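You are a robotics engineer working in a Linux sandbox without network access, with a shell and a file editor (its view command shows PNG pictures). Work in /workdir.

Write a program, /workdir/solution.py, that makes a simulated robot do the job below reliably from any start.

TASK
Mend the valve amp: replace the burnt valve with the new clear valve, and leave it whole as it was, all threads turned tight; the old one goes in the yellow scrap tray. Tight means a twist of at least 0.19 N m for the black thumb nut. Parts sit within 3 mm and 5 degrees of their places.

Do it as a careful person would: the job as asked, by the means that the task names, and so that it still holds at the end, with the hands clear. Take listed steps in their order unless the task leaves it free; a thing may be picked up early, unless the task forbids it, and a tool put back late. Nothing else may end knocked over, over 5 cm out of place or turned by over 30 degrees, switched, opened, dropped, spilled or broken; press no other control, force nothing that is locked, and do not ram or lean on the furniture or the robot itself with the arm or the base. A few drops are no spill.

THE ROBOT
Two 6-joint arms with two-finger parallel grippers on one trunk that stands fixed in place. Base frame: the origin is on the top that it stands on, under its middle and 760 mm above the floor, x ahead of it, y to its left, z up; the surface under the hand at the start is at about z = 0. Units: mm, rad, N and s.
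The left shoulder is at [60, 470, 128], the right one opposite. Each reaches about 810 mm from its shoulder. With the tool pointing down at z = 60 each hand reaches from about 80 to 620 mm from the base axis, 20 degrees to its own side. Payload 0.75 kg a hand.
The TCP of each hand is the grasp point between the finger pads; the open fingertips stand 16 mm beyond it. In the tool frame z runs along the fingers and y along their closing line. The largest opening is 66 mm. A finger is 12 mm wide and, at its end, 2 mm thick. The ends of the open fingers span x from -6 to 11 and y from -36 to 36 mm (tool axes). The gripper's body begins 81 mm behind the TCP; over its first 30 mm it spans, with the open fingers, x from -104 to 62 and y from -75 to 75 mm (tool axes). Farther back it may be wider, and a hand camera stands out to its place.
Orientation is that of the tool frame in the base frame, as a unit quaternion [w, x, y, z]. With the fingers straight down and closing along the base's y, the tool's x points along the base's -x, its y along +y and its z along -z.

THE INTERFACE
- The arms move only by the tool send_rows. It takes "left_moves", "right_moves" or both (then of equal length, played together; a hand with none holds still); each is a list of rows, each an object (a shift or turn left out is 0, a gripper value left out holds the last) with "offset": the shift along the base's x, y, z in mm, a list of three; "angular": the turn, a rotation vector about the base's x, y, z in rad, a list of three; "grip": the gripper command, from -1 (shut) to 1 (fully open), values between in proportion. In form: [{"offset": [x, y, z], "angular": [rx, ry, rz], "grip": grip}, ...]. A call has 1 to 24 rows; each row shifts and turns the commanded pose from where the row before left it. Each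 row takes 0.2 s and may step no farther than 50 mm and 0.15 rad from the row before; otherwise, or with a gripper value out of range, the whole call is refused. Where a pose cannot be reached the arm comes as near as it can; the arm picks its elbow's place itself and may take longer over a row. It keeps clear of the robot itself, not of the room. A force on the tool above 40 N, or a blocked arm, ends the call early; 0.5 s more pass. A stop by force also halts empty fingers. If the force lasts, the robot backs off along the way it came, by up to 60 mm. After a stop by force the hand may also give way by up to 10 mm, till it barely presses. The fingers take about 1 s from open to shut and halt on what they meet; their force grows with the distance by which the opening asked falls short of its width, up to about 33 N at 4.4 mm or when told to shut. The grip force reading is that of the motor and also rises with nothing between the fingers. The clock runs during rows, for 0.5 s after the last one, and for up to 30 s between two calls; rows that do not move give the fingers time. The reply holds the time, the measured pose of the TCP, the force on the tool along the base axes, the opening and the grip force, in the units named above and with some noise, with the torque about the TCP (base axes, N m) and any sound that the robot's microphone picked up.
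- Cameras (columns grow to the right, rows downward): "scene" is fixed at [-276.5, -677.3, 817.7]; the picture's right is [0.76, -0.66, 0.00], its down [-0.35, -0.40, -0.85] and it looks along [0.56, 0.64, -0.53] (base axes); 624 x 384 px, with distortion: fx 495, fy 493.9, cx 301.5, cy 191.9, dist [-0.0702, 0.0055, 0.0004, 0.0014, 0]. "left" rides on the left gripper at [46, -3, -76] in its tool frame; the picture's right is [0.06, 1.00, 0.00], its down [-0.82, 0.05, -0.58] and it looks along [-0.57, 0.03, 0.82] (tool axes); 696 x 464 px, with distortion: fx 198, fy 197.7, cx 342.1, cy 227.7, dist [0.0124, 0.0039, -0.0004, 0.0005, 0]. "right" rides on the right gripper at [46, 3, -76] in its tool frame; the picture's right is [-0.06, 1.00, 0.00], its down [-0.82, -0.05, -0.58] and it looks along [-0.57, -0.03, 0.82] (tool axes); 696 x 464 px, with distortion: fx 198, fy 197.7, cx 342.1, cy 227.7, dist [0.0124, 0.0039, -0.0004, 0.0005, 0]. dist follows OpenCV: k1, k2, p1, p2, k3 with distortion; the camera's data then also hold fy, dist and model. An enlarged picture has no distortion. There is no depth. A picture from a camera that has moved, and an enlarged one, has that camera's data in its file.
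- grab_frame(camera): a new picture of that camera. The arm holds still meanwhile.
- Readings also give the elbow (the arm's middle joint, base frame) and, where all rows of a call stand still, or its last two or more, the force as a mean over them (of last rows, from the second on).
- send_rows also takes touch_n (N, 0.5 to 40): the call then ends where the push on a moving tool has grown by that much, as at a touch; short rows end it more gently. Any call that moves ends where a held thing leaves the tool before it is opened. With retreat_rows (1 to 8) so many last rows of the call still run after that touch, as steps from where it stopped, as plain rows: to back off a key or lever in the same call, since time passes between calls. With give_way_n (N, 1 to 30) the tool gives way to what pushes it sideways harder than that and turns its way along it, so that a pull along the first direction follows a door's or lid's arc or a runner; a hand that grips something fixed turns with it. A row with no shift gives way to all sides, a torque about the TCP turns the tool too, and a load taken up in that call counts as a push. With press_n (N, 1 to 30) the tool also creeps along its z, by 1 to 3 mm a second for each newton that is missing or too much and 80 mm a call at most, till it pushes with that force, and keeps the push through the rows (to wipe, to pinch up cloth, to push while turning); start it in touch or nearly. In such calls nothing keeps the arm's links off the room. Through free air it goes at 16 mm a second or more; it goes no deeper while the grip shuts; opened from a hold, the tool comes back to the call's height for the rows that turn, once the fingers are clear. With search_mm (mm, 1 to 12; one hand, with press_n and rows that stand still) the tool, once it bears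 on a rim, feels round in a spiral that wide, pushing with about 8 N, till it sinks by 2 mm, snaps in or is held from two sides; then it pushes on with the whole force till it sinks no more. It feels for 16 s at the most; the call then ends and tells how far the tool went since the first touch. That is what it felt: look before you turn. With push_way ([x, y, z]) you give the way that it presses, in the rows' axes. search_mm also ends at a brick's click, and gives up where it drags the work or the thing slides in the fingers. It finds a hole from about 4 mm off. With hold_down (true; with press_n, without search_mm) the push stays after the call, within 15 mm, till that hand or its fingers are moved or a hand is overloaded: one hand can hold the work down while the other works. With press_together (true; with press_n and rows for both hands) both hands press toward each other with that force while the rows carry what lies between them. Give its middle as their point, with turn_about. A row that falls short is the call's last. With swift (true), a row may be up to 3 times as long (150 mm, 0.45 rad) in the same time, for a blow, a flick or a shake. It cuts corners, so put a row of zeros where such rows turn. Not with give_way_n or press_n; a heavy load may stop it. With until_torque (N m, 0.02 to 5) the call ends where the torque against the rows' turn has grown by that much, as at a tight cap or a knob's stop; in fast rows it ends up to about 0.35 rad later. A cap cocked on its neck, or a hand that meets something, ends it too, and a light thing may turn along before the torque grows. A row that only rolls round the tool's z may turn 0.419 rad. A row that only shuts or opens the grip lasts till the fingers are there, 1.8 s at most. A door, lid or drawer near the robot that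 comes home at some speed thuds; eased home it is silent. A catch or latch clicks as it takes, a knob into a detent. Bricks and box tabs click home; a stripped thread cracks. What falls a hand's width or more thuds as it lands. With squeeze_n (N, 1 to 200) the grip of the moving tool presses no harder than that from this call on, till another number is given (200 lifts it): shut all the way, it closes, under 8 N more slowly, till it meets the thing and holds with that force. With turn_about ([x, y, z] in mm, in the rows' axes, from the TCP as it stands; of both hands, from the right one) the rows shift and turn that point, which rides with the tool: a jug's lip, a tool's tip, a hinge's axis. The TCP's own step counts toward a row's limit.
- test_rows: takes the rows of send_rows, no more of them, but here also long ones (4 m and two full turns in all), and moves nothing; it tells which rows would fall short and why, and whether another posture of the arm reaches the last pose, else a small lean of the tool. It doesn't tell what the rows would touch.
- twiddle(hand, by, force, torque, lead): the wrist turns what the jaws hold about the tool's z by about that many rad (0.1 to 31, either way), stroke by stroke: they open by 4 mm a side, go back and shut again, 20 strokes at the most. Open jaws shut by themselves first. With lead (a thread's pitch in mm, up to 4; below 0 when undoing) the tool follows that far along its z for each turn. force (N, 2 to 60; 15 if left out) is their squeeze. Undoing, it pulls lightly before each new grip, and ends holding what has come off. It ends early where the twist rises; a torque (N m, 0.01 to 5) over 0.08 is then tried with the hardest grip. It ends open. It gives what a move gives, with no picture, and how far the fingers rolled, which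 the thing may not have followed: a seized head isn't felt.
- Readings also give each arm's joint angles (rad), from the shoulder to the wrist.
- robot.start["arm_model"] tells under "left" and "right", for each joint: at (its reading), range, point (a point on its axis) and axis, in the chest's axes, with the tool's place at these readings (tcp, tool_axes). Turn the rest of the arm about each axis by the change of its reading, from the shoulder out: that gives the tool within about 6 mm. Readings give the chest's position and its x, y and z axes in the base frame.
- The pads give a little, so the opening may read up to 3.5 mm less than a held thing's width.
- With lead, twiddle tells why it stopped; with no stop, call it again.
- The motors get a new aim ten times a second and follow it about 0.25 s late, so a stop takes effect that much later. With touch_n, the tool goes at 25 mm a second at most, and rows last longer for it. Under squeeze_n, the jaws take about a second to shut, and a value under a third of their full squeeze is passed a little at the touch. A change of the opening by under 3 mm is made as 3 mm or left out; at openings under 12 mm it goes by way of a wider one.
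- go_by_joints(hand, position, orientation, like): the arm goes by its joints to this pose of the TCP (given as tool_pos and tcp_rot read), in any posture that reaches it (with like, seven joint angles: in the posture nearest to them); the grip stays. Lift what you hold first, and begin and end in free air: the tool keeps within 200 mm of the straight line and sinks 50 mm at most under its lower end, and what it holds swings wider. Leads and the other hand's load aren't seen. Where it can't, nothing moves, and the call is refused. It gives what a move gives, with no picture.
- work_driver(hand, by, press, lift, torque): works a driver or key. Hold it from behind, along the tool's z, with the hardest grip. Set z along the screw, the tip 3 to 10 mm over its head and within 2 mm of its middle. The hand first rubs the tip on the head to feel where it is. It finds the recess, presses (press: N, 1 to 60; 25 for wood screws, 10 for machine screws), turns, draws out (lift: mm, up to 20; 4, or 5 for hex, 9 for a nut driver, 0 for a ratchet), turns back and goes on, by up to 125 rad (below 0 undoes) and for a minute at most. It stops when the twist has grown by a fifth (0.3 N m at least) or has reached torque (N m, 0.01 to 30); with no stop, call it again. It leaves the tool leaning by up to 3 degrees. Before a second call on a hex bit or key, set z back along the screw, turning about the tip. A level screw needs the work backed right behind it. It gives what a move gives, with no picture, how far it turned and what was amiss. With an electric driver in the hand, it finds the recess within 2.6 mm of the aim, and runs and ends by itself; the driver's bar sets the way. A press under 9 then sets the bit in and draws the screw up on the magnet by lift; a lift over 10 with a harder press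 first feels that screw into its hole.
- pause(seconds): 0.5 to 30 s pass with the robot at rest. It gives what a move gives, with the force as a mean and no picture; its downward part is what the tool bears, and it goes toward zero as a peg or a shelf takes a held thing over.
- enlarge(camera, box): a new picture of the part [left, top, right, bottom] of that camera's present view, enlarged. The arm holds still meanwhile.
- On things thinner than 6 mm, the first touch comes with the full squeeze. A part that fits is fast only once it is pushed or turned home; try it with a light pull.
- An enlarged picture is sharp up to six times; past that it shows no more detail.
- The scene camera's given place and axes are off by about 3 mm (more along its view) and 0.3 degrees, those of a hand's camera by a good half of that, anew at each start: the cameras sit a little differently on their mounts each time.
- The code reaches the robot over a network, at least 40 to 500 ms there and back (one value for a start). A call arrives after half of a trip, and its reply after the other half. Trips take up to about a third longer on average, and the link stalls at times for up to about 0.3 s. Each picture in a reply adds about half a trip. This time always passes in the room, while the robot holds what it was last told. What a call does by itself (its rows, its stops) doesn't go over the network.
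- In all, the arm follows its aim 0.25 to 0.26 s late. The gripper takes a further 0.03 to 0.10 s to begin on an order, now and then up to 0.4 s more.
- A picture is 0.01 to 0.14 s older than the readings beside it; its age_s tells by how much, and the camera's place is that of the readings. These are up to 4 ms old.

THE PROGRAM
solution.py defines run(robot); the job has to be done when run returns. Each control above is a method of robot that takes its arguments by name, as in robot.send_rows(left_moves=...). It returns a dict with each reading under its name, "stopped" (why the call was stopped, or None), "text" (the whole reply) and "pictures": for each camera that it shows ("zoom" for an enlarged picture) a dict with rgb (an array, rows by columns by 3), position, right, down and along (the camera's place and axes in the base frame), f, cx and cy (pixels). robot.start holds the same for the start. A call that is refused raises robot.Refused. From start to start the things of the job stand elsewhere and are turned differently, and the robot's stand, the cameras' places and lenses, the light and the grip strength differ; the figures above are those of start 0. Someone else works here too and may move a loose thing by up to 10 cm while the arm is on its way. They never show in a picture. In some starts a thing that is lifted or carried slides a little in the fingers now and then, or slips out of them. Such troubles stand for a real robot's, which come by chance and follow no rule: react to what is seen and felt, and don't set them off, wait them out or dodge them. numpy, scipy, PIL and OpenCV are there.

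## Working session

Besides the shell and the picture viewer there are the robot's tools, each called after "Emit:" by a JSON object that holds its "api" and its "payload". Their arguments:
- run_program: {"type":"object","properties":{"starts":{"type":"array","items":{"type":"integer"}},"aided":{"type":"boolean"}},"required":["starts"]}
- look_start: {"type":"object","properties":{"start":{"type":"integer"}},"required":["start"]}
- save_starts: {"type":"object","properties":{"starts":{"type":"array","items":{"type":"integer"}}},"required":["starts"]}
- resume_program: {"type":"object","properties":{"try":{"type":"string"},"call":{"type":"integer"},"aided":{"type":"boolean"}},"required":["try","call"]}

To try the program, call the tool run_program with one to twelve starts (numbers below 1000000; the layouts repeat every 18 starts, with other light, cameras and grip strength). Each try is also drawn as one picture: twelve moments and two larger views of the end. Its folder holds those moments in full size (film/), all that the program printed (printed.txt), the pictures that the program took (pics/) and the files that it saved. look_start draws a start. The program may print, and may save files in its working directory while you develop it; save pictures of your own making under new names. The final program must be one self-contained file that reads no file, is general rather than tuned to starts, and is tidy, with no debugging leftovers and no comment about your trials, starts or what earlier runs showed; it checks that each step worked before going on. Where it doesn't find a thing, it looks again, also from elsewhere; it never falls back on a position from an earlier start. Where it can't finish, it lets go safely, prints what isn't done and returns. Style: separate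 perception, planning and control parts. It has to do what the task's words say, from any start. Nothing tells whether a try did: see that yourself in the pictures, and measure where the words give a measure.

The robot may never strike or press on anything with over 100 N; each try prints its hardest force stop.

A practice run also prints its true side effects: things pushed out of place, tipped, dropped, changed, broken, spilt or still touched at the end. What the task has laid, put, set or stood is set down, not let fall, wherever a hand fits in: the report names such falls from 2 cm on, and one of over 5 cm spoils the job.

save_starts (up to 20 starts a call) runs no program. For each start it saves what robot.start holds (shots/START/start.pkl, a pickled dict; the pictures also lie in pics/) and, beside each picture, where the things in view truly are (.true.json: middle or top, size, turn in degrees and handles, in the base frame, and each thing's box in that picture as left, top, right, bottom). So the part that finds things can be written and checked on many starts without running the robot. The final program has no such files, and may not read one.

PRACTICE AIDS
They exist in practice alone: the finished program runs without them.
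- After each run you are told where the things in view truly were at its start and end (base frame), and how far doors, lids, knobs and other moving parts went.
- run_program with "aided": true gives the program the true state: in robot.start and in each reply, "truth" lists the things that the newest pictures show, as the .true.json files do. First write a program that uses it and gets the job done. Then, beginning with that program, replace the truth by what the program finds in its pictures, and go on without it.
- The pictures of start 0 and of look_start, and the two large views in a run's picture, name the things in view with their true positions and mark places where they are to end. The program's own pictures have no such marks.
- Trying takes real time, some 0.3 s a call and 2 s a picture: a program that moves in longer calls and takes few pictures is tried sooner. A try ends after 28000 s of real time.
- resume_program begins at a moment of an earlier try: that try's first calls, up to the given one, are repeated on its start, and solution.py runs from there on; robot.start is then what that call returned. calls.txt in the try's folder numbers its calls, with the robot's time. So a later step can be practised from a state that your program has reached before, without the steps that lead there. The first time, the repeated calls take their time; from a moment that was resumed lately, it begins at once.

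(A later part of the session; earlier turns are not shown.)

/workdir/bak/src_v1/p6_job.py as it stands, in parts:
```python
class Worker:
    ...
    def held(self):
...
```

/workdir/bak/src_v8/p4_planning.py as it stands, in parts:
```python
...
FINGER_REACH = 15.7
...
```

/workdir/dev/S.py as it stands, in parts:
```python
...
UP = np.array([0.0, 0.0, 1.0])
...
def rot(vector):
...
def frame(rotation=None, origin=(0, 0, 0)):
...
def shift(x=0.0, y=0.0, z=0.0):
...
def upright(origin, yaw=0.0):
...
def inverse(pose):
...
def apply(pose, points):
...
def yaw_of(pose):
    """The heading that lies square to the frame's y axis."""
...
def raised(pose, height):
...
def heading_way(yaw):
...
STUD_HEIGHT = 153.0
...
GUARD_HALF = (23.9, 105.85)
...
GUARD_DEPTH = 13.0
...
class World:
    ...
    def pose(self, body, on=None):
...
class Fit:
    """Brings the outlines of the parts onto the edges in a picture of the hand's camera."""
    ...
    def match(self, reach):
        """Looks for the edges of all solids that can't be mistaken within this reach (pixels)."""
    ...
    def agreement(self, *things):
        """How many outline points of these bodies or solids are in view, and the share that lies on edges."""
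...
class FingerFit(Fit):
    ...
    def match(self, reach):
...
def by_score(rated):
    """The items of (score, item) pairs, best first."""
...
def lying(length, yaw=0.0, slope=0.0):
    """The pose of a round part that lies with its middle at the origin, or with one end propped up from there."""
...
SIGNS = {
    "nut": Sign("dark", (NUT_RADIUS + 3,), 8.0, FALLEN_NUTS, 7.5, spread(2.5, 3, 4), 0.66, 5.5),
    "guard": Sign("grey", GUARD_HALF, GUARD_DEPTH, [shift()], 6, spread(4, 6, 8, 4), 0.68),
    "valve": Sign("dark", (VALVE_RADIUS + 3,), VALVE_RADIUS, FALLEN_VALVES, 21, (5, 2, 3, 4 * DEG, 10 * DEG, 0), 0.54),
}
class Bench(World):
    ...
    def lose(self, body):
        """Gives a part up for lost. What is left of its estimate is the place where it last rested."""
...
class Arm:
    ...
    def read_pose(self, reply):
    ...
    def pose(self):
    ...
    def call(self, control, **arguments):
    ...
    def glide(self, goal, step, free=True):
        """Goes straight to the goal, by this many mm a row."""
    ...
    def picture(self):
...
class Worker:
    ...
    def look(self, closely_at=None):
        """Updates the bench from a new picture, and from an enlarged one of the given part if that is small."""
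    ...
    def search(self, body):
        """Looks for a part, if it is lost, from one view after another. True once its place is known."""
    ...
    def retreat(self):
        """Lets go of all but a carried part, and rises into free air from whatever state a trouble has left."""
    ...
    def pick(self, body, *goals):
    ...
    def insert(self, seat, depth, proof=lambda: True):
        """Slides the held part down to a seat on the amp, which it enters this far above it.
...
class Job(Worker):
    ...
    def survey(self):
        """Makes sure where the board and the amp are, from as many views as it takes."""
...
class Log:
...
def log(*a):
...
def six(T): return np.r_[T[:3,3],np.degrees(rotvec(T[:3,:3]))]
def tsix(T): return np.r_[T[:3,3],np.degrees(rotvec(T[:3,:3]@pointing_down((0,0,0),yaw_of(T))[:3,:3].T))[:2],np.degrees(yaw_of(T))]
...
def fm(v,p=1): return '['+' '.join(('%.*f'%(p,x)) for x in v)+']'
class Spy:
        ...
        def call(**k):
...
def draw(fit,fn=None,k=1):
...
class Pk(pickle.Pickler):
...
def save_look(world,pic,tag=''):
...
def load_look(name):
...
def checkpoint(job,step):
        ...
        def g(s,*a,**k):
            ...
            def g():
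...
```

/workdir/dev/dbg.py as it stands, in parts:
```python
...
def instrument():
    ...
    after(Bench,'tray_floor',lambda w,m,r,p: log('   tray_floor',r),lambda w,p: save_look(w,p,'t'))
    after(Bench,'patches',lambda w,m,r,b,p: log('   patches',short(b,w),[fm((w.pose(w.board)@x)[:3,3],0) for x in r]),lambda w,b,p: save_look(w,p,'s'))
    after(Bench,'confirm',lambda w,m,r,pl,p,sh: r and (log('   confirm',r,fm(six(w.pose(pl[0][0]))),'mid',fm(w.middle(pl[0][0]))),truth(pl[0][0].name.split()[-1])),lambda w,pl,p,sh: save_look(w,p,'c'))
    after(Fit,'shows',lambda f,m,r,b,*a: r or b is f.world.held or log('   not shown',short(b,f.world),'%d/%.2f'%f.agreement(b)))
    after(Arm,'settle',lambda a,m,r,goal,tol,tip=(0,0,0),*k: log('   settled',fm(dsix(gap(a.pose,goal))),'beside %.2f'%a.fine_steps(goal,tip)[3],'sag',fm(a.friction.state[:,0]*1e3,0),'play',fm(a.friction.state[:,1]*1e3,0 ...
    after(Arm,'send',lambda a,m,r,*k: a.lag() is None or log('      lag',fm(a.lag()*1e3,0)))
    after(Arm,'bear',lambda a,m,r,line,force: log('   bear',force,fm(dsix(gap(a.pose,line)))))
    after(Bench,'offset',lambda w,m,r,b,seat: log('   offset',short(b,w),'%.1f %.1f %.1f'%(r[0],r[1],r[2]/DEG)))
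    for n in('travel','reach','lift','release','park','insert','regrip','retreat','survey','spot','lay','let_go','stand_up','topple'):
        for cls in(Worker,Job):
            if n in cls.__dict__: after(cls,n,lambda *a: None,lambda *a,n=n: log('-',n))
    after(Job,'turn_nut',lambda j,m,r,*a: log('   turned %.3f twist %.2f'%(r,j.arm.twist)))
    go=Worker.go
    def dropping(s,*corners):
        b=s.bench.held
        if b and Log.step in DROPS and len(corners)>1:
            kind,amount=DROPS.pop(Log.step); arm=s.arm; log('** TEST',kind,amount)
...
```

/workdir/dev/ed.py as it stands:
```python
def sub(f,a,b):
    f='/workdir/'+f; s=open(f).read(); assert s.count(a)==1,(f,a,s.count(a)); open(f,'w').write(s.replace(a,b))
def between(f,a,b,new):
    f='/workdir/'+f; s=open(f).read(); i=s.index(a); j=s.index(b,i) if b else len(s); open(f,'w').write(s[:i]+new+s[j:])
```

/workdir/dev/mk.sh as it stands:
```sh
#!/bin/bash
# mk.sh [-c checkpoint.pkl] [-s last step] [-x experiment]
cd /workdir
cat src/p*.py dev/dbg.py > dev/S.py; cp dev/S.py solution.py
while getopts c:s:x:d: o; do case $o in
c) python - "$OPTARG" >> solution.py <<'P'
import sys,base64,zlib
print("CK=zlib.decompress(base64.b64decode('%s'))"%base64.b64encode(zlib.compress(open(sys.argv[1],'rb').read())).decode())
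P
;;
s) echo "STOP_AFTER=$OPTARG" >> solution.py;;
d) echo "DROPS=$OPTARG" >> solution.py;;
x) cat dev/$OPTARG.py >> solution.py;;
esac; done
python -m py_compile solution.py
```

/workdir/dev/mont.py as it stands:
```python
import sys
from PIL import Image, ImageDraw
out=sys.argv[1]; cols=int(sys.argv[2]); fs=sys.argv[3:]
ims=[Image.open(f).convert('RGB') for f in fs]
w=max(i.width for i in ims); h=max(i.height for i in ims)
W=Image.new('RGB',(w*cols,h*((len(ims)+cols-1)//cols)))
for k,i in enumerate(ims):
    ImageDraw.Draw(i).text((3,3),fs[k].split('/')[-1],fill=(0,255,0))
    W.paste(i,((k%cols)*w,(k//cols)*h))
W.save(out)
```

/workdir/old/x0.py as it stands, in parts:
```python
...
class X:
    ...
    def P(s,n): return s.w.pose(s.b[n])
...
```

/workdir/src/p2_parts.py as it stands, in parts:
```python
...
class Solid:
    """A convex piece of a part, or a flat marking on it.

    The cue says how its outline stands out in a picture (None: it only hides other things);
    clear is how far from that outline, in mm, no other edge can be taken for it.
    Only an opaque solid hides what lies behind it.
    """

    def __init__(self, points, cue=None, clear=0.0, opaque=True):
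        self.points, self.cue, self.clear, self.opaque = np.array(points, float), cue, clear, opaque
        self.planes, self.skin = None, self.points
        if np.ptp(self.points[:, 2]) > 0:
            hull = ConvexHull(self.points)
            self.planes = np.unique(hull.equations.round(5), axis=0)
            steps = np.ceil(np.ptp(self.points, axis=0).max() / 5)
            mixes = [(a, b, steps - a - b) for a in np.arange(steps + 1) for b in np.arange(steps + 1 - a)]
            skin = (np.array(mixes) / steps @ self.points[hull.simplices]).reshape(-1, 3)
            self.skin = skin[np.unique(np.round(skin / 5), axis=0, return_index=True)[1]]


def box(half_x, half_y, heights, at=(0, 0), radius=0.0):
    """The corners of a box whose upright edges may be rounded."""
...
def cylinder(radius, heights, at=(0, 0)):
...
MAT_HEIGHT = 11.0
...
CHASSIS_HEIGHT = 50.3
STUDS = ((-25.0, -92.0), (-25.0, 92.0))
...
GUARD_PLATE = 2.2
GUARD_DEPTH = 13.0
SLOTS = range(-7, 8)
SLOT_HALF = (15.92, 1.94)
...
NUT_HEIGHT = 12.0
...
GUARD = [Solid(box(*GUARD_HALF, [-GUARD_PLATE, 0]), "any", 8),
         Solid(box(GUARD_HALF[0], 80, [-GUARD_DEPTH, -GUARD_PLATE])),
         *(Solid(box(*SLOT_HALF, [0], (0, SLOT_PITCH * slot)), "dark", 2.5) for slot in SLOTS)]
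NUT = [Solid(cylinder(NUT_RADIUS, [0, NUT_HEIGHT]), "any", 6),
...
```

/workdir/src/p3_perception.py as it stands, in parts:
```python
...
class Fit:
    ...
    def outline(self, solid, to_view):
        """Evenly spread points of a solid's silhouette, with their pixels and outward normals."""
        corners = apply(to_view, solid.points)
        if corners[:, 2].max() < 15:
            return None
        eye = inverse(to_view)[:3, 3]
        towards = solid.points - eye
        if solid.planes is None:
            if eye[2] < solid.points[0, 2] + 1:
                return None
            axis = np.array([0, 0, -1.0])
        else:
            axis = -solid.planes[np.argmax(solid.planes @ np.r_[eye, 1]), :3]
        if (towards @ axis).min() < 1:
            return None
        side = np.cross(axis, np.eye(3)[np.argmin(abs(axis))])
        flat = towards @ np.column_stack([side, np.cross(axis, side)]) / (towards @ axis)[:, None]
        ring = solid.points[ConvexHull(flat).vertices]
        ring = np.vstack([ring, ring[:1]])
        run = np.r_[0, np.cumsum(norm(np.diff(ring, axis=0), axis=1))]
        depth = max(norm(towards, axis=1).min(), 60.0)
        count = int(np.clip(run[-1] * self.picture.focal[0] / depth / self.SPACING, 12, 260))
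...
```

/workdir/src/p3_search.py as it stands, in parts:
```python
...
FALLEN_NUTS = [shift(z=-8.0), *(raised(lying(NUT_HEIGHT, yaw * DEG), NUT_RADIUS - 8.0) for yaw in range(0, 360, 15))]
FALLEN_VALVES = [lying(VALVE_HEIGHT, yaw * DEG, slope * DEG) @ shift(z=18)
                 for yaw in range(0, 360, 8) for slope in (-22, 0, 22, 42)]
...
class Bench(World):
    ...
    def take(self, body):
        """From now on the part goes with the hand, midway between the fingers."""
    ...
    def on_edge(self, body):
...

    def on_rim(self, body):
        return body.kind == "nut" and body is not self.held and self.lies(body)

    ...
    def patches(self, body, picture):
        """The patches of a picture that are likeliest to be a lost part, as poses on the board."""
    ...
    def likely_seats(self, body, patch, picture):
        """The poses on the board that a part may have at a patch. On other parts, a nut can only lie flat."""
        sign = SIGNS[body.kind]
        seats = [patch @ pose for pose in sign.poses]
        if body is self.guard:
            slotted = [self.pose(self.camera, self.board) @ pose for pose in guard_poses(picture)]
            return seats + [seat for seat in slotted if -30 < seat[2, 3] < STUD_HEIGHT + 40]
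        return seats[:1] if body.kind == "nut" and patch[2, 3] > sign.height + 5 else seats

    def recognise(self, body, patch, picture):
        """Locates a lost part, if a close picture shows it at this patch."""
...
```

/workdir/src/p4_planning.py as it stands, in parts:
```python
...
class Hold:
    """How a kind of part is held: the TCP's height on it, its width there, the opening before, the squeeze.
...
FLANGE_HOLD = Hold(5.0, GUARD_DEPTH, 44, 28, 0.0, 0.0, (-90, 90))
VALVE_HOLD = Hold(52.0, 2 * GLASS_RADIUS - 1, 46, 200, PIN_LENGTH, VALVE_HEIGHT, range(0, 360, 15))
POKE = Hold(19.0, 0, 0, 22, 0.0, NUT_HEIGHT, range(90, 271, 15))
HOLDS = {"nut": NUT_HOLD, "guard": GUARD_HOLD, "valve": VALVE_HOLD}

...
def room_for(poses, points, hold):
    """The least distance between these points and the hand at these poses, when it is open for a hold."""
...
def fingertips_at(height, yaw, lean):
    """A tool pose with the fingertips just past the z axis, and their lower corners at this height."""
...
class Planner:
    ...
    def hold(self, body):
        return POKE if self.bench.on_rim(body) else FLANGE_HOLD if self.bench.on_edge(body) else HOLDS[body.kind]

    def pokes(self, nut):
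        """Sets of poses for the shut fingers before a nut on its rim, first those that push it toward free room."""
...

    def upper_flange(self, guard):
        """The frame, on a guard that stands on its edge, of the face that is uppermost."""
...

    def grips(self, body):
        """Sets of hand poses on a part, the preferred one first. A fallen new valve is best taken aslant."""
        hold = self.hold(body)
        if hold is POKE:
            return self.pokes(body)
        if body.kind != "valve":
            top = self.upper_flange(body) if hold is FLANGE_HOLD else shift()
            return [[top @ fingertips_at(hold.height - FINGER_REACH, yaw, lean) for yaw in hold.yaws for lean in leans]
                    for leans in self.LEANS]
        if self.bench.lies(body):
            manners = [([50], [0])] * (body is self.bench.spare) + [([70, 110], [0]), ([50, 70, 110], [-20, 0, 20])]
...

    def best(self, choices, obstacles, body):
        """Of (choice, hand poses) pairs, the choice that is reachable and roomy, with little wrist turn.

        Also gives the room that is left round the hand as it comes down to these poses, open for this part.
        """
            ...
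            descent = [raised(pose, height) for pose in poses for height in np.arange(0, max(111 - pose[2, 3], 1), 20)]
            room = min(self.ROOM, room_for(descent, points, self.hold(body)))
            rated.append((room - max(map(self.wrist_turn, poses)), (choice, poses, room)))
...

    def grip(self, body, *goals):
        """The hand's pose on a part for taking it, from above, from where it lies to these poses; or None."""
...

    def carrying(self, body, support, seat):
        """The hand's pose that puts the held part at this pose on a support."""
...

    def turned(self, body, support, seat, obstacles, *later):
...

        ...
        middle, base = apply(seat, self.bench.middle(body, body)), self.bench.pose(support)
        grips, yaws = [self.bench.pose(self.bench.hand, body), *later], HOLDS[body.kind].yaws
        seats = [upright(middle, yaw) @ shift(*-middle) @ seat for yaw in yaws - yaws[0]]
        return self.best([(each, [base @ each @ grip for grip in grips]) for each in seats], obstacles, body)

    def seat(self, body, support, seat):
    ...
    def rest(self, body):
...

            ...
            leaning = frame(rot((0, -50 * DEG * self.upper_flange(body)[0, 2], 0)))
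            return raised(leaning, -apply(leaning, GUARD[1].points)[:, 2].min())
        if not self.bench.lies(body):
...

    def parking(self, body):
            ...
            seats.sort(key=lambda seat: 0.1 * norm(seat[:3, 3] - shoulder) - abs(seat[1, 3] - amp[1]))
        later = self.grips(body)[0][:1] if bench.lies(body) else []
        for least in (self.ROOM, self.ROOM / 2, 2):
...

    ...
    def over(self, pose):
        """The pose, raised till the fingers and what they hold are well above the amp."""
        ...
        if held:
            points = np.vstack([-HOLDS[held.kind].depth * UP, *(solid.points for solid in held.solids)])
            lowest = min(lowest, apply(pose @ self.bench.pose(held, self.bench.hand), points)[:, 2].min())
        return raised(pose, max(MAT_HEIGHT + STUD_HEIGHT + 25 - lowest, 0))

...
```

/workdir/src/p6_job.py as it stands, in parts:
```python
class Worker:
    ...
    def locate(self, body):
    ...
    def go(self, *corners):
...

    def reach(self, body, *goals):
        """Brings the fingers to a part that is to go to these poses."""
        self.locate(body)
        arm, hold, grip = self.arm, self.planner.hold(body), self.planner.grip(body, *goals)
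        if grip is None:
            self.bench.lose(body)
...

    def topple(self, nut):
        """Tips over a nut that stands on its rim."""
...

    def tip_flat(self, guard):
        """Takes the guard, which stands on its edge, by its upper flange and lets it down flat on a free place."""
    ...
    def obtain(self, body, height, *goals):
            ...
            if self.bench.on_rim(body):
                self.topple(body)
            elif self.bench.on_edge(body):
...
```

View /workdir/v/m.png

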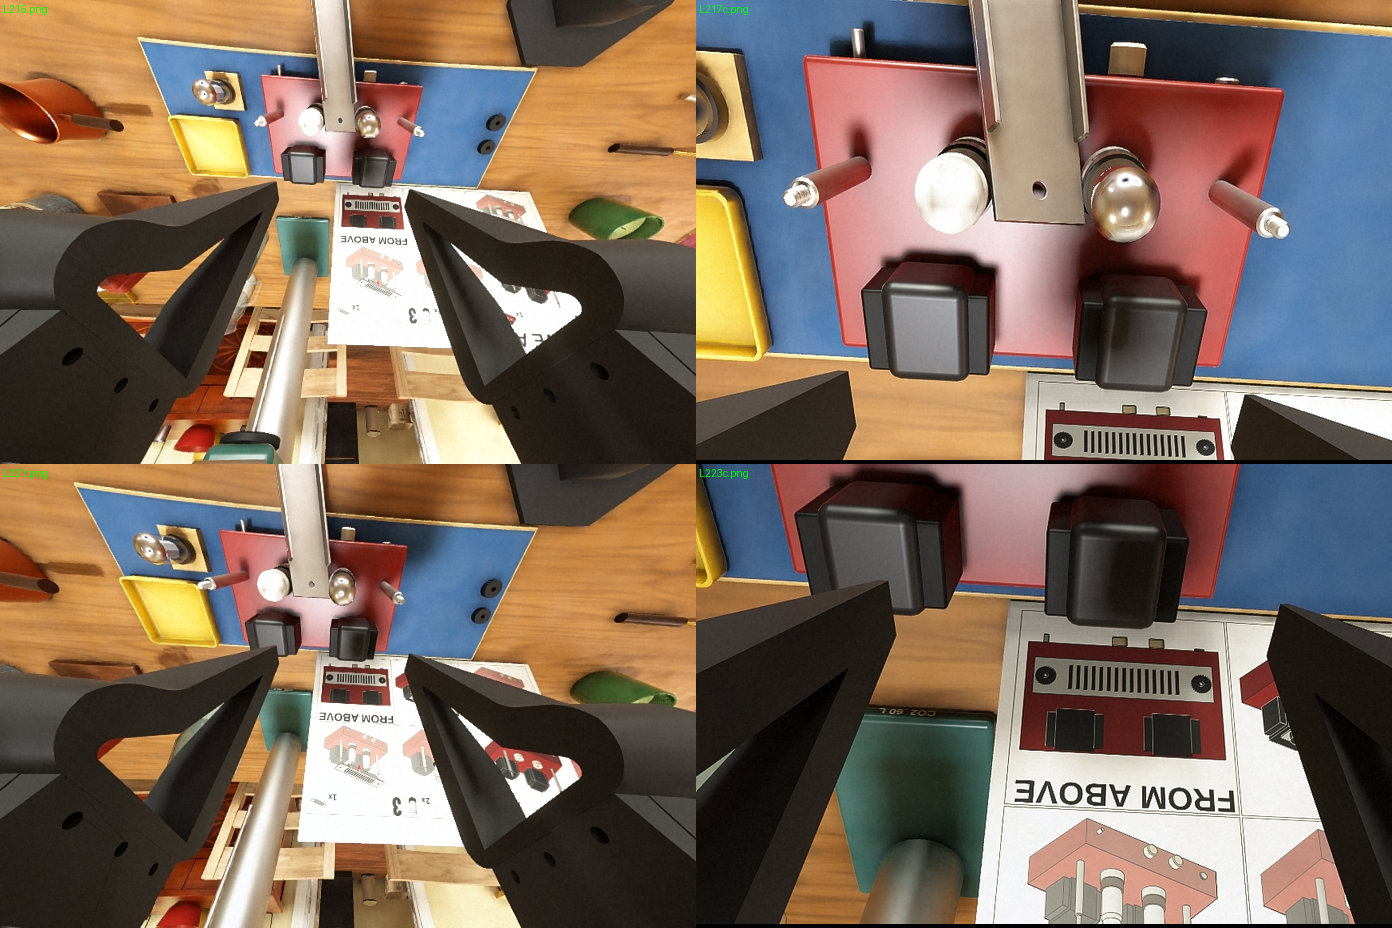

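```bash
cd /workdir && rm -rf bak/src_v9b && cp -r src bak/src_v9b && python - <<'E'
import sys; sys.path.insert(0,'dev')
from ed import *
sub('src/p3_search.py','''FALLEN_VALVES = [''','''UNDERSIDE = frame(rot((0, np.pi, 0)), (0, 0, -GUARD_DEPTH))
FALLEN_VALVES = [''')
sub('src/p3_search.py','''            return seats + [seat for seat in slotted if -30 < seat[2, 3] < STUD_HEIGHT + 40]
''','''            return seats + ([seat for seat in slotted if -30 < seat[2, 3] < STUD_HEIGHT + 40] or [patch @ UNDERSIDE])
''')
sub('src/p3_search.py','''    def on_rim(self, body):''','''    def upturned(self, body):
        return body is self.guard and body is not self.held and self.pose(body)[2, 2] < 0

    def on_rim(self, body):''')
sub('src/p4_planning.py','''VALVE_HOLD =''','''SWING_HOLD = Hold(5.0, 2 * GUARD_HALF[0], 66, 28, 0.0, 0.0, (-90, 90))
VALVE_HOLD =''')
sub('src/p4_planning.py','''        return POKE if self.bench.on_rim(body) else FLANGE_HOLD if self.bench.on_edge(body) else HOLDS[body.kind]
''','''        special = [(self.bench.on_rim, POKE), (self.bench.on_edge, FLANGE_HOLD), (self.bench.upturned, SWING_HOLD)]
        return next((hold for applies, hold in special if applies(body)), HOLDS[body.kind])
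''')
sub('src/p4_planning.py','''            top = self.upper_flange(body) if hold is FLANGE_HOLD else shift()
            return [[top @ fingertips_at(hold.height - FINGER_REACH, yaw, lean) for yaw in hold.yaws for lean in leans]
                    for leans in self.LEANS]
''','''            tops = {FLANGE_HOLD: [self.upper_flange(body)],
                    SWING_HOLD: [shift(y=side * SWING_AT) @ UNDERSIDE for side in (-1, 1)]}.get(hold, [shift()])
            return [[top @ fingertips_at(hold.height - FINGER_REACH, yaw, lean)
                     for top in tops for yaw in hold.yaws for lean in leans] for leans in self.LEANS]
''')
sub('src/p4_planning.py','''HOLDS = {''','''SWING_AT = 60.0
HOLDS = {''')
E
cat > dev/x5.py <<'E'
def guard_truth(job):
    r=job.arm.call('grab_frame',camera='scene'); t=[t for t in r['truth'] if 'guard' in t['name']]
    if not t: t=[t for t in job.arm.call('grab_frame',camera='left')['truth'] if 'guard' in t['name']]
    return t and (t[0]['centre'],t[0]['yaw'],'tilt',t[0]['tilt'],t[0]['foot_top_z'])
def EXPERIMENT(job):
    arm,b=job.arm,job.bench; arm.take(arm.robot.start); arm.command=arm.read_pose(arm.reply); g=b.guard
    def st(s): print(s,fm(tsix(arm.pose)),arm.opening,guard_truth(job),Log.n)
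    st('start'); job.retreat(); job.survey(); job.pick(g); checkpoint(job,3); st('picked'); print(fm(six(b.pose(g,b.hand))))
    arm.glide(raised(arm.pose,30),5,free=False); st('up30')
    for sq in (12,8,5):
        arm.grip(0,squeeze_n=sq); arm.glide(raised(arm.pose,30),5,free=False); st('sq%d'%sq)
    for k in range(4):
        arm.glide(raised(arm.pose,20),5,free=False); st('up')
    save_look(b,arm.picture(),'h')
    arm.grip(0,squeeze_n=3); arm.call('pause',seconds=1); st('sq3')
E
bash dev/mk.sh -c runs/075_start231/ck198.pkl -x x5
cat > dev/t45.py <<'E'
from rp import *
for run in sys.argv[1:]:
  L=sorted(glob.glob('/workdir/runs/%s/L*s.pkl'%run))[:14]
  for f in L:
    w,p=load_look(f[:-4]); n=int(os.path.basename(f)[1:4])
    if w.guard.located: continue
    for k,patch in enumerate(w.patches(w.guard,p)):
        fn='/workdir/runs/%s/L%03dc'%(run,n+1+k)
        if not os.path.exists(fn+'.pkl'): break
        w2,q=load_look(fn); r=w2.recognise(w2.guard,patch,q)
        if r:
            fit=Fit(w2,q); fit.match(2); P=w2.pose(w2.guard); print(n+1+k,fm(P[:3,3]),fm(P[:3,2],2),'%d/%.2f'%fit.agreement(w2.guard))
E
python dev/t45.py 075_start231 073_start231
```

```text
205 [252.3 320.9 9.3] [0.04 -0.19 -0.98] 51/0.78
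218 [264.9 319.5 14.0] [-0.07 0.13 -0.99] 80/0.78
227 [312.0 134.0 148.5] [0.02 0.07 -1.00] 48/0.88
231 [256.1 317.7 11.2] [0.01 0.02 -1.00] 69/0.78
246 [257.5 318.2 9.3] [0.01 0.00 -1.00] 49/1.00
166 [261.6 344.2 24.3] [-0.01 0.05 1.00] 303/0.99
```

```bash
cd /workdir && python - <<'E'
import sys; sys.path.insert(0,'dev')
from ed import *
sub('src/p2_parts.py','''    Only an opaque solid hides what lies behind it.
''','''    Only an opaque solid hides what lies behind it. A marking shows only to the side that it is facing.
''')
sub('src/p2_parts.py','''opaque=True):
        self.points, self.cue, self.clear, self.opaque = np.array(points, float), cue, clear, opaque
        self.planes, self.skin = None, self.points''','''opaque=True, facing=UP):
        self.points, self.cue, self.clear, self.opaque = np.array(points, float), cue, clear, opaque
        self.planes, self.skin, self.facing = None, self.points, facing''')
sub('src/p2_parts.py','''"dark", 2.5) for slot in SLOTS)]''','''"dark", 2.5) for slot in SLOTS),
         *(Solid(box(0.8, 80, [-GUARD_DEPTH], (side * 22.9, 0)), "light", 3, facing=-UP) for side in (-1, 1)),
         *(Solid(cylinder(4, [-GUARD_PLATE], (0, y)), "dark", 5, facing=-UP) for _, y in STUDS)]''')
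sub('src/p3_perception.py','''        if solid.planes is None:
            if eye[2] < solid.points[0, 2] + 1:
                return None
            axis = np.array([0, 0, -1.0])
        else:
            axis = -solid.planes[np.argmax(solid.planes @ np.r_[eye, 1]), :3]
''','''        axis = -solid.facing if solid.planes is None else -solid.planes[np.argmax(solid.planes @ np.r_[eye, 1]), :3]
''')
E
bash dev/mk.sh -c runs/075_start231/ck198.pkl -x x5
cat > dev/t45.py <<'E'
from rp import *
SIGNS['guard'].share=0.45
for run in sys.argv[1:]:
  L=sorted(glob.glob('/workdir/runs/%s/L*s.pkl'%run))[:14]
  for f in L:
    w,p=load_look(f[:-4]); n=int(os.path.basename(f)[1:4])
    if w.guard.located: continue
    for k,patch in enumerate(w.patches(w.guard,p)):
        fn='/workdir/runs/%s/L%03dc'%(run,n+1+k)
        if not os.path.exists(fn+'.pkl'): break
        w2,q=load_look(fn); r=w2.recognise(w2.guard,patch,q)
        if r:
            fit=Fit(w2,q); fit.match(2); P=w2.pose(w2.guard); print(n+1+k,fm(P[:3,3]),fm(P[:3,2],2),'%d/%.2f'%fit.agreement(w2.guard),['%d/%.2f'%fit.agreement(s) for s in GUARD[:1]+GUARD[-4:]]); draw(fit,'/workdir/v/u%d.png'%(n+1+k))
E
python dev/t45.py 075_start231; python dev/mont.py v/m.png 2 v/u205.png v/u212.png v/u218.png v/u231.png
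```

```text
205 [255.9 318.8 9.7] [0.03 0.01 -1.00] 215/0.61 ['58/0.50', '73/0.45', '69/0.87', '3/0.33', '12/0.67']
212 [257.9 318.3 7.2] [0.01 0.00 -1.00] 213/0.92 ['25/1.00', '88/0.86', '88/0.94', '12/0.92', '0/0.00']
218 [268.9 319.9 5.8] [-0.02 0.00 -1.00] 236/0.76 ['33/0.64', '89/0.84', '90/0.93', '12/0.00', '12/0.00']
225 [282.7 321.8 8.2] [0.03 0.03 -1.00] 206/0.57 ['25/0.08', '84/0.51', '85/0.86', '12/0.00', '0/0.00']
227 [310.9 129.9 145.6] [0.06 -0.04 -1.00] 326/0.54 ['37/0.76', '138/0.91', '133/0.17', '6/0.00', '12/0.00']
231 [256.5 316.8 8.2] [0.04 -0.00 -1.00] 243/0.75 ['68/0.75', '86/0.73', '65/0.75', '12/0.83', '12/0.75']
238 [307.6 207.1 143.9] [0.06 -0.00 -1.00] 279/0.62 ['40/0.62', '124/0.94', '103/0.32', '0/0.00', '12/0.00']
246 [257.7 318.3 8.6] [0.02 -0.00 -1.00] 242/0.87 ['47/1.00', '85/0.72', '86/0.92', '12/1.00', '12/1.00']
```

View /workdir/v/m.png

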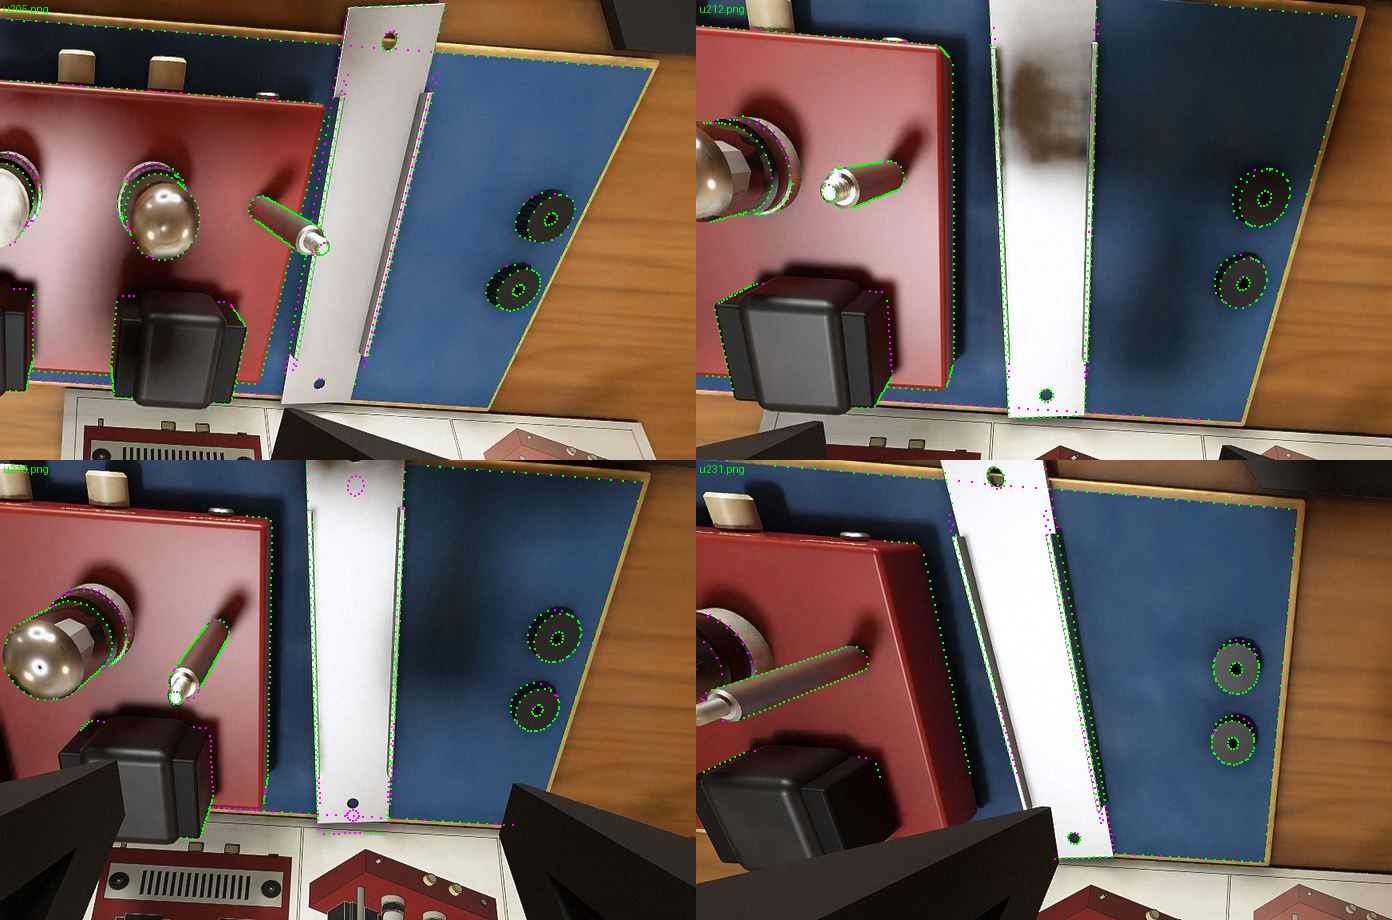

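```bash
cd /workdir && python - <<'E'
import sys; sys.path.insert(0,'dev')
from ed import *
sub('src/p2_parts.py','''box(0.8, 80, [-GUARD_DEPTH], (side * 22.9, 0)), "light", 3, facing=-UP) for side in (-1, 1)),''','''box(0.8, FLANGE_HALF, [-GUARD_DEPTH], (x, 0)), "light", 3, facing=-UP) for x in (-22.9, 22.9)),''')
sub('src/p2_parts.py','''box(GUARD_HALF[0], 80, ''','''box(GUARD_HALF[0], FLANGE_HALF, ''')
sub('src/p2_parts.py','''cylinder(4, [-GUARD_PLATE]''','''cylinder(3.7, [-GUARD_PLATE]''')
sub('src/p2_parts.py','''SLOTS = range''','''FLANGE_HALF = 70.0
SLOTS = range''')
sub('src/p4_planning.py','SWING_AT = 60.0','SWING_AT = 52.0')
sub('src/p3_search.py','''            return seats + ([seat for seat in slotted if -30 < seat[2, 3] < STUD_HEIGHT + 40] or [patch @ UNDERSIDE])
''','''            upturned = [patch @ shift(y=along) @ UNDERSIDE for along in range(-24, 25, 12)]
            return seats + ([seat for seat in slotted if -30 < seat[2, 3] < STUD_HEIGHT + 40] or upturned)
''')
E
bash dev/mk.sh -c runs/075_start231/ck198.pkl -x x5; python dev/t45.py 075_start231
```

```text
205 [256.0 318.7 10.0] [0.03 0.01 -1.00] 203/0.71 ['64/0.61', '64/0.50', '60/1.00', '3/1.00', '12/0.83']
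212 [257.6 318.2 7.5] [0.02 0.00 -1.00] 202/0.98 ['36/0.97', '77/0.95', '77/1.00', '12/1.00', '0/0.00']
218 [257.5 318.3 7.9] [0.02 0.00 -1.00] 209/0.89 ['41/1.00', '77/0.73', '78/1.00', '12/1.00', '1/0.00']
225 [257.0 318.5 7.1] [0.01 0.02 -1.00] 206/0.86 ['64/1.00', '64/0.58', '66/0.98', '12/1.00', '0/0.00']
227 [311.0 129.9 145.3] [0.07 -0.04 -1.00] 314/0.52 ['52/0.67', '118/0.92', '120/0.16', '12/0.00', '12/0.00']
231 [256.4 316.9 8.3] [0.04 -0.00 -1.00] 231/0.81 ['71/0.76', '75/0.83', '61/0.80', '12/1.00', '12/0.83']
238 [308.2 192.0 143.8] [0.06 0.01 -1.00] 240/0.62 ['47/0.77', '102/0.90', '79/0.28', '0/0.00', '12/0.00']
246 [257.7 318.3 8.8] [0.02 -0.00 -1.00] 232/0.92 ['60/1.00', '74/0.77', '74/0.99', '12/1.00', '12/1.00']
260 [267.0 323.0 4.3] [-0.03 0.03 -1.00] 192/0.59 ['58/0.53', '63/0.46', '59/0.90', '12/0.00', '0/0.00']
```

Emit:
{"api": "resume_program", "payload": {"try": "075_start231", "call": 198, "aided": true}}

```text
start 231: the program ran to its end; ended at 297 s after 9 calls; force stops 0; side effects: none; picture: runs/076_start231/film.png
truly, at the start (base frame, mm): red valve amp middle [258.0, 150.0, 88.0], turned -90.0 degrees; steel valve guard middle [240.0, 150.0, 146.0], turned -90.0 degrees; clear valve middle [240.0, 186.0, 103.0], turned -90.0 degrees; clear valve middle [220.0, -35.0, 54.0], turned -90.0 degrees; black thumb nut middle [240.0, 242.0, 158.0], turned -90.0 degrees; black thumb nut middle [240.0, 58.0, 158.0], turned -90.0 degrees; burnt valve middle [240.0, 114.0, 103.0], turned -90.0 degrees; amp scrap top [309.0, -82.0, 15.0], turned -90.0 degrees; music box lid middle [268.0, -630.0, 80.0], turned to -0.0 degrees (shut 0.0, open 100.0); valve amp leaflet middle [464.0, 356.0, 133.0], turned -90.0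 degrees; coffee mill crank middle [490.0, -383.0, 101.0], turned to 0.0 degrees (shut 0.0, open 360.0); coffee bean jar middle [470.0, -470.0, 50.0], turned -90.0 degrees; music box crank middle [280.0, -657.0, 40.0], turned to 0.0 degrees (shut 0.0, open 360.0); music box middle [270.0, -630.0, 38.0], turned -90.0 degrees; coffee pot middle [270.0, -263.0, 45.0], turned 90.0 degrees; tea glass middle [450.0, -620.0, 43.0], turned 90.0 degrees
truly, at the end (base frame, mm): red valve amp middle [258.0, 150.0, 88.0], turned -90.0 degrees; steel valve guard middle [261.0, 308.0, 18.0], turned 6.0 degrees; clear valve middle [240.0, 186.0, 103.0], turned -90.0 degrees; clear valve middle [220.0, -35.0, 54.0], turned -90.0 degrees; black thumb nut middle [279.0, 420.0, 17.0], turned -94.0 degrees; black thumb nut middle [240.0, 420.0, 17.0], turned -81.0 degrees; burnt valve middle [240.0, 114.0, 103.0], turned -90.0 degrees; amp scrap top [309.0, -82.0, 15.0], turned -90.0 degrees; music box lid middle [268.0, -630.0, 80.0], turned to -0.0 degrees (shut 0.0, open 100.0); soda stand head middle [530.0, 70.0, 385.0], slid to 0.0 (shut 0.0, open 150.0); soda siphon stand gas button middle [530.0, 70.0, 411.0], slid to -0.0 (shut 0.0, open 6.0); coffee mill crank middle [490.0, -383.0, 101.0], turned to 0.0 degrees (shut 0.0, open 360.0); repair work board middle [265.0, 150.0, 13.0], turned -90.0 degrees; coffee bean jar middle [470.0, -470.0, 50.0], turned -90.0 degrees; music box crank middle [280.0, -657.0, 40.0], turned to 0.0 degrees (shut 0.0, open 360.0); music box middle [270.0, -630.0, 38.0], turned -90.0 degrees
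truly, parts that move: music box lid turns from 0 (shut) to 100 (open) degrees: -0 at the start, -0 to -0 on the way, -0 at the end; coffee mill crank turns from 0 (shut) to 360 (open) degrees: 0 at the start, 0 to 0 on the way, 0 at the end; music box crank turns from 0 (shut) to 360 (open) degrees: 0 at the start, 0 to 0 on the way, 0 at the end; soda stand head slides from 0 (shut) to 150 (open) mm: 0 at the start, 0 to 0 on the way, 0 at the end; soda siphon stand gas button slides from 0 (shut) to 6 (open) mm: -0 at the start, -0 to -0 on the way, -0 at the end
start [261.1 303.4 209.9 -0.2 -0.8 -3.3] 65.7 ([261.0, 308.0, 18.0], 6.0, 'tilt', 180, [11.0, 24.0]) 199
~~~~~~~^^^^^^^^^^^^^^^^^^^^^^^^^
  File "solution.py", line 2323, in EXPERIMENT
    st('start'); job.retreat(); job.survey(); job.pick(g); checkpoint(job,3); st('picked'); print(fm(six(b.pose(g,b.hand))))
                                              ~~~~~~~~^^^
  File "solution.py", line 1712, in pick
    self.reach(body, *goals)
    ~~~~~~~~~~^^^^^^^^^^^^^^
  File "solution.py", line 2250, in g
    r=f(s,*a,**k); report(s,m,r,*a); return r
  File "solution.py", line 1695, in reach
    raise Trouble(f"the hand can't get at the {body.name}")
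<run_path>.Trouble: the hand can't get at the guard
```

```bash
cd /workdir && cat > dev/t46.py <<'E'
import glob,re,numpy as np
for f in sorted(glob.glob('/workdir/runs/*/log.txt')):
    L=open(f).read().split('\n'); g=None
    for i,l in enumerate(L):
        m=re.match(r'#(\d+) (\d+)r \[(.*?)\] (\S+)(.*?) t ([\d.]+) p \[(.*?)\].* op ([\d.]+)',l)
        if not m: continue
        t=float(m[6]); p=np.array(m[7].split(),float)
        if ' g0' in m[5]: g=dict(t=t,d=0,p=p,op=m[8],n=0); continue
        if g:
            g['d']+=np.linalg.norm(p-g['p']); g['p']=p; g['n']+=1
            if 'left the tool' in l: print(f[14:-8],'#'+m[1],'width',g['op'],'after %.1f s %.0f mm %d calls'%(t-g['t'],g['d'],g['n']),m[2],m[3],m[4],re.findall(r'row \d+',l))
E
python dev/t46.py
```

```text
028_start0 #376 width 23.6 after 14.6 s 16 mm 3 calls 19 0.0 0.0 0.0 -2.24 ['row 19']
031_start17 #269 width 47.5 after 3.8 s 132 mm 3 calls 5 -3.0 2.5 146.0 0.01 ['row 4']
032_start0 #126 width 23.2 after 4.8 s 17 mm 2 calls 13 0.0 0.0 0.0 5.20 ['row 5']
036_start101 #411 width 22.5 after 4.2 s 178 mm 3 calls 12 -50.5 -177.0 136.5 -0.53 ['row 6']
039_start109 #261 width 47.6 after 4.2 s 155 mm 3 calls 5 -1.9 5.0 153.0 0.03 ['row 5']
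039_start109 #314 width 22.6 after 4.3 s 181 mm 3 calls 18 6.8 -364.9 144.0 -0.75 ['row 7']
039_start112 #72 width 22.4 after 16.8 s 437 mm 7 calls 18 -0.5 363.2 -163.2 0.91 ['row 18']
074_start231 #199 width 47.7 after 2.3 s 25 mm 2 calls 2 -0.4 0.5 19.3 -0.00 ['row 2']
```

```bash
cd /workdir && cat > dev/t47.py <<'E'
import glob,re,numpy as np,collections
N=collections.Counter()
for f in sorted(glob.glob('/workdir/runs/0[3-7]*/log.txt')):
    L=open(f).read().split('\n'); last=None; op=0
    if any('** TEST' in l for l in L): L=L[:[i for i,l in enumerate(L) if '** TEST' in l][0]]
    out=[]
    for i,l in enumerate(L):
        m=re.match(r'#(\d+) (\d+)r .* g0 .* op ([\d.]+)',l)
        if m: last=None; op=float(m[3]); continue
        m=re.search(r'#(\d+) look.* grip \[(.*?)\]',l)
        if m:
            g=np.array(m[2].split(),float); kind='guard' if op>40 else 'valve' if op>25.5 else 'nut'
            if last is None: N[kind]+=1; last=g.copy(); last[2]={'guard':5,'valve':52,'nut':19}[kind]
            if abs(g[2]-last[2])>2.2 or abs(g[:2]-last[:2]).max()>2.2: out.append('%s#%s %s'%(kind,m[1],(g-last)[:3].round(1)))
            last=g
    if out: print(f[14:-8],'; '.join(out)[:250])
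print(N)
E
python dev/t47.py
```

```text
030_start3 valve#197 [ 0.   0.  -2.3]
030_start4 valve#230 [0.  0.  3.1]
030_start5 valve#207 [ 0.   0.  -2.5]
031_start11 valve#200 [ 0.   0.  -2.3]
031_start14 valve#225 [0.  0.  2.6]
033_start10 valve#203 [ 0.   0.  -3.1]
033_start17 guard#164 [-0.2  0.2  4.7]
036_start101 guard#174 [-0.2  0.   3.5]; valve#205 [ 0.   0.  -3.8]; valve#209 [ 1.5 -3.9 -0.8]
036_start102 valve#230 [-0.9  3.4  3.8]
036_start103 guard#275 [0.2 0.  2.6]
036_start105 valve#192 [ 0.   0.  -2.2]; guard#256 [0.1 0.1 5. ]
036_start108 guard#168 [-0.2  0.2  6.7]; guard#267 [0.1 0.1 2.3]
038_start105 valve#220 [0.  0.  2.3]
039_start112 guard#243 [ 0.   0.  -2.3]
039_start115 valve#189 [ 0.   0.  -2.2]
044_start203 valve#206 [ 0.   0.  -2.3]
050_start103 valve#211 [ 0.   0.  -2.2]
052_start103 guard#363 [0.  0.  5.1]
057_start108 nut#69 [0.  0.  2.4]
060_start105 valve#378 [4.6 1.6 3.5]
061_start107 valve#297 [  0.    0.  -12.3]; valve#349 [0.  0.  2.6]
062_start105 valve#337 [  0.    0.  -11.4]
067_start215 valve#193 [ 0.   0.  -3.4]
067_start222 guard#267 [0.2 0.2 5.4]; nut#302 [0.  0.  2.6]
069_start223 guard#276 [0.1 0.2 6.6]
Counter({'nut': 189, 'guard': 99, 'valve': 99})
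```

```bash
cd /workdir && python - <<'E'
import sys; sys.path.insert(0,'dev')
from ed import *
sub('src/p2_parts.py','''         Solid(box(GUARD_HALF[0], FLANGE_HALF, [-GUARD_DEPTH, -GUARD_PLATE])),
''','''         *(Solid(box(1, FLANGE_HALF, [-GUARD_DEPTH, -GUARD_PLATE], at)) for at in FLANGES),
''')
sub('src/p2_parts.py','''(x, 0)), "light", 3, facing=-UP) for x in (-22.9, 22.9)),''','''at), "light", 3, facing=-UP) for at in FLANGES),''')
sub('src/p2_parts.py','''FLANGE_HALF = 70.0''','''FLANGES = ((-22.9, 0.0), (22.9, 0.0))
FLANGE_HALF = 70.0''')
f='src/p4_planning.py'
between(f,'    def pokes(self','    def upper_flange','''    def extent(self, body, pose):
        """The corners of a part at a pose."""
        return apply(pose, np.vstack([-HOLDS[body.kind].depth * UP, *(solid.points for solid in body.solids)]))

    def flanks(self, body):
        """The frames, on a fallen part, along whose x axes it may be pushed."""
        if body is not self.bench.guard:
            return [inverse(lying(NUT_HEIGHT, yaw)) for yaw in (0, np.pi)]
        pose = self.bench.pose(body)
        heights = self.extent(body, pose)[:, 2]
        level = inverse(pose) @ upright((*pose[:2, 3], heights.min() + 3), yaw_of(pose))
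        spots = [(10, 0), (-16, -95), (-16, 95)] if heights.max() < MAT_HEIGHT + CHASSIS_HEIGHT + 10 else []
        return [level @ upright((0, y, 0), yaw) @ shift(x) for x, y in spots for yaw in (0, np.pi)]

    def pokes(self, body):
        """Sets of poses for the shut fingers before a fallen part, first those that push it toward free room."""
        others = cKDTree(apply(inverse(self.bench.pose(body)), self.obstacles(body)))
        skin, middle = np.vstack([solid.skin for solid in body.solids]), self.bench.middle(body, body)
        flanks = by_score((others.query(middle + 25 * flank[:3, 0])[0], flank) for flank in self.flanks(body))
        sets = ([flank @ shift(-20) @ fingertips_at(2, yaw, lean) for yaw in POKE.yaws for lean in leans]
                for flank in flanks for leans in self.LEANS)
        return ([pose for pose in poses if room_for([pose], skin, POKE) > 1] for poses in sets)

''')
sub(f,'''    def grips(self, body):
        """Sets of hand poses on a part, the preferred one first. A fallen new valve is best taken aslant."""
        hold = self.hold(body)
''','''    def grips(self, body, hold):
        """Sets of hand poses on a part, the preferred one first. A fallen new valve is best taken aslant."""
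''')
sub(f,'def best(self, choices, obstacles, body):','def best(self, choices, obstacles, hold):')
sub(f,'open for this part.','open for this hold.')
sub(f,'room_for(descent, points, self.hold(body)))','room_for(descent, points, hold))')
between(f,'    def grip(self','    def carrying','''    def grip(self, body, *goals, hold=None):
        """The hand's pose on a part for taking it, from above, from where it lies to these poses; or None."""
        places, obstacles, options = [self.bench.pose(body), *goals], self.obstacles(body), [(None, 0.0)]
        hold = hold or self.hold(body)
        for grips in self.grips(body, hold):
            options.append(self.best([(grip, [place @ grip for place in places]) for grip in grips], obstacles, hold))
            if options[-1][1] > 2.5:
                break
        return max(options, key=lambda option: option[1])[0]

''')
sub(f,'for each in seats], obstacles, body)','for each in seats], obstacles, hold)')
sub(f,'''        grips, yaws = [self.bench.pose(self.bench.hand, body), *later], HOLDS[body.kind].yaws
        seats = [upright(middle, yaw) @ shift(*-middle) @ seat for yaw in yaws - yaws[0]]''','''        grips, hold = [self.bench.pose(self.bench.hand, body), *later], self.hold(body)
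        seats = [upright(middle, yaw) @ shift(*-middle) @ seat for yaw in hold.yaws - hold.yaws[0]]''')
sub(f,'-apply(leaning, GUARD[1].points)[:, 2].min()','-self.extent(body, leaning)[:, 2].min()')
sub(f,'self.grips(body)[0][:1]','self.grips(body, self.hold(body))[0][:1]')
sub(f,'''            points = np.vstack([-HOLDS[held.kind].depth * UP, *(solid.points for solid in held.solids)])
            lowest = min(lowest, apply(pose @ self.bench.pose(held, self.bench.hand), points)[:, 2].min())
''','''            lowest = min(lowest, self.extent(held, pose @ self.bench.pose(held, self.bench.hand))[:, 2].min())
''')
f='src/p6_job.py'
sub(f,'''    def reach(self, body, *goals):
        """Brings the fingers to a part that is to go to these poses."""
        self.locate(body)
        arm, hold, grip = self.arm, self.planner.hold(body), self.planner.grip(body, *goals)
''','''    def reach(self, body, *goals, hold=None):
        """Brings the fingers to a part that is to go to these poses."""
        self.locate(body)
        arm, hold = self.arm, hold or self.planner.hold(body)
        grip = self.planner.grip(body, *goals, hold=hold)
''')
between(f,'    def topple(self','    def tip_flat','''    def shove(self, body, distance):
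        """Pushes a fallen part sideways with the shut fingers: a nut off its rim, or the guard out of a nook."""
        self.reach(body, hold=POKE)
        way = (self.bench.middle(body) - apply(self.arm.pose, FINGER_REACH * UP))[:2]
        if body is self.bench.guard:
            across = heading_way(yaw_of(self.bench.pose(body)))[:2]
            way = across * (across @ way)
        self.arm.glide(shift(*distance * way / norm(way)) @ self.arm.pose, 3, free=False)
        self.bench.lose(body)
        self.go(self.planner.over(self.arm.pose))
        self.arm.grip(66)

''')
sub(f,'self.topple(body)','self.shove(body, 26)')
sub('dev/dbg.py',"'topple')","'shove','tip_flat','turn_over')")
sub('dev/x5.py',"job.pick(g); checkpoint","job.locate(g)\n    if job.planner.grip(g) is None: job.shove(g,55); st('shoved')\n    job.pick(g); checkpoint")
E
bash dev/mk.sh -c runs/075_start231/ck198.pkl -x x5; python dev/t45.py 075_start231
```

```text
205 [256.0 318.9 9.6] [0.03 0.01 -1.00] 203/0.68 ['64/0.53', '64/0.50', '60/0.98', '3/1.00', '12/0.92']
212 [257.6 318.2 7.5] [0.02 0.00 -1.00] 202/0.98 ['36/0.97', '77/0.95', '77/1.00', '12/1.00', '0/0.00']
218 [257.5 318.3 7.9] [0.02 0.00 -1.00] 209/0.89 ['41/1.00', '77/0.73', '78/1.00', '12/1.00', '1/0.00']
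225 [257.0 318.5 7.1] [0.01 0.02 -1.00] 206/0.86 ['64/1.00', '64/0.58', '66/0.98', '12/1.00', '0/0.00']
227 [311.0 129.9 145.3] [0.07 -0.04 -1.00] 314/0.51 ['52/0.65', '118/0.92', '120/0.16', '12/0.00', '12/0.00']
231 [256.4 316.9 8.3] [0.04 -0.00 -1.00] 231/0.81 ['71/0.76', '75/0.83', '61/0.80', '12/1.00', '12/0.83']
238 [308.2 191.8 143.9] [0.06 0.01 -1.00] 240/0.62 ['47/0.74', '102/0.91', '79/0.28', '0/0.00', '12/0.00']
246 [257.7 318.3 8.8] [0.02 -0.00 -1.00] 232/0.92 ['60/1.00', '74/0.77', '74/0.99', '12/1.00', '12/1.00']
260 [266.7 322.1 5.9] [-0.03 0.02 -1.00] 191/0.59 ['58/0.52', '63/0.46', '58/0.91', '12/0.00', '0/0.00']
```

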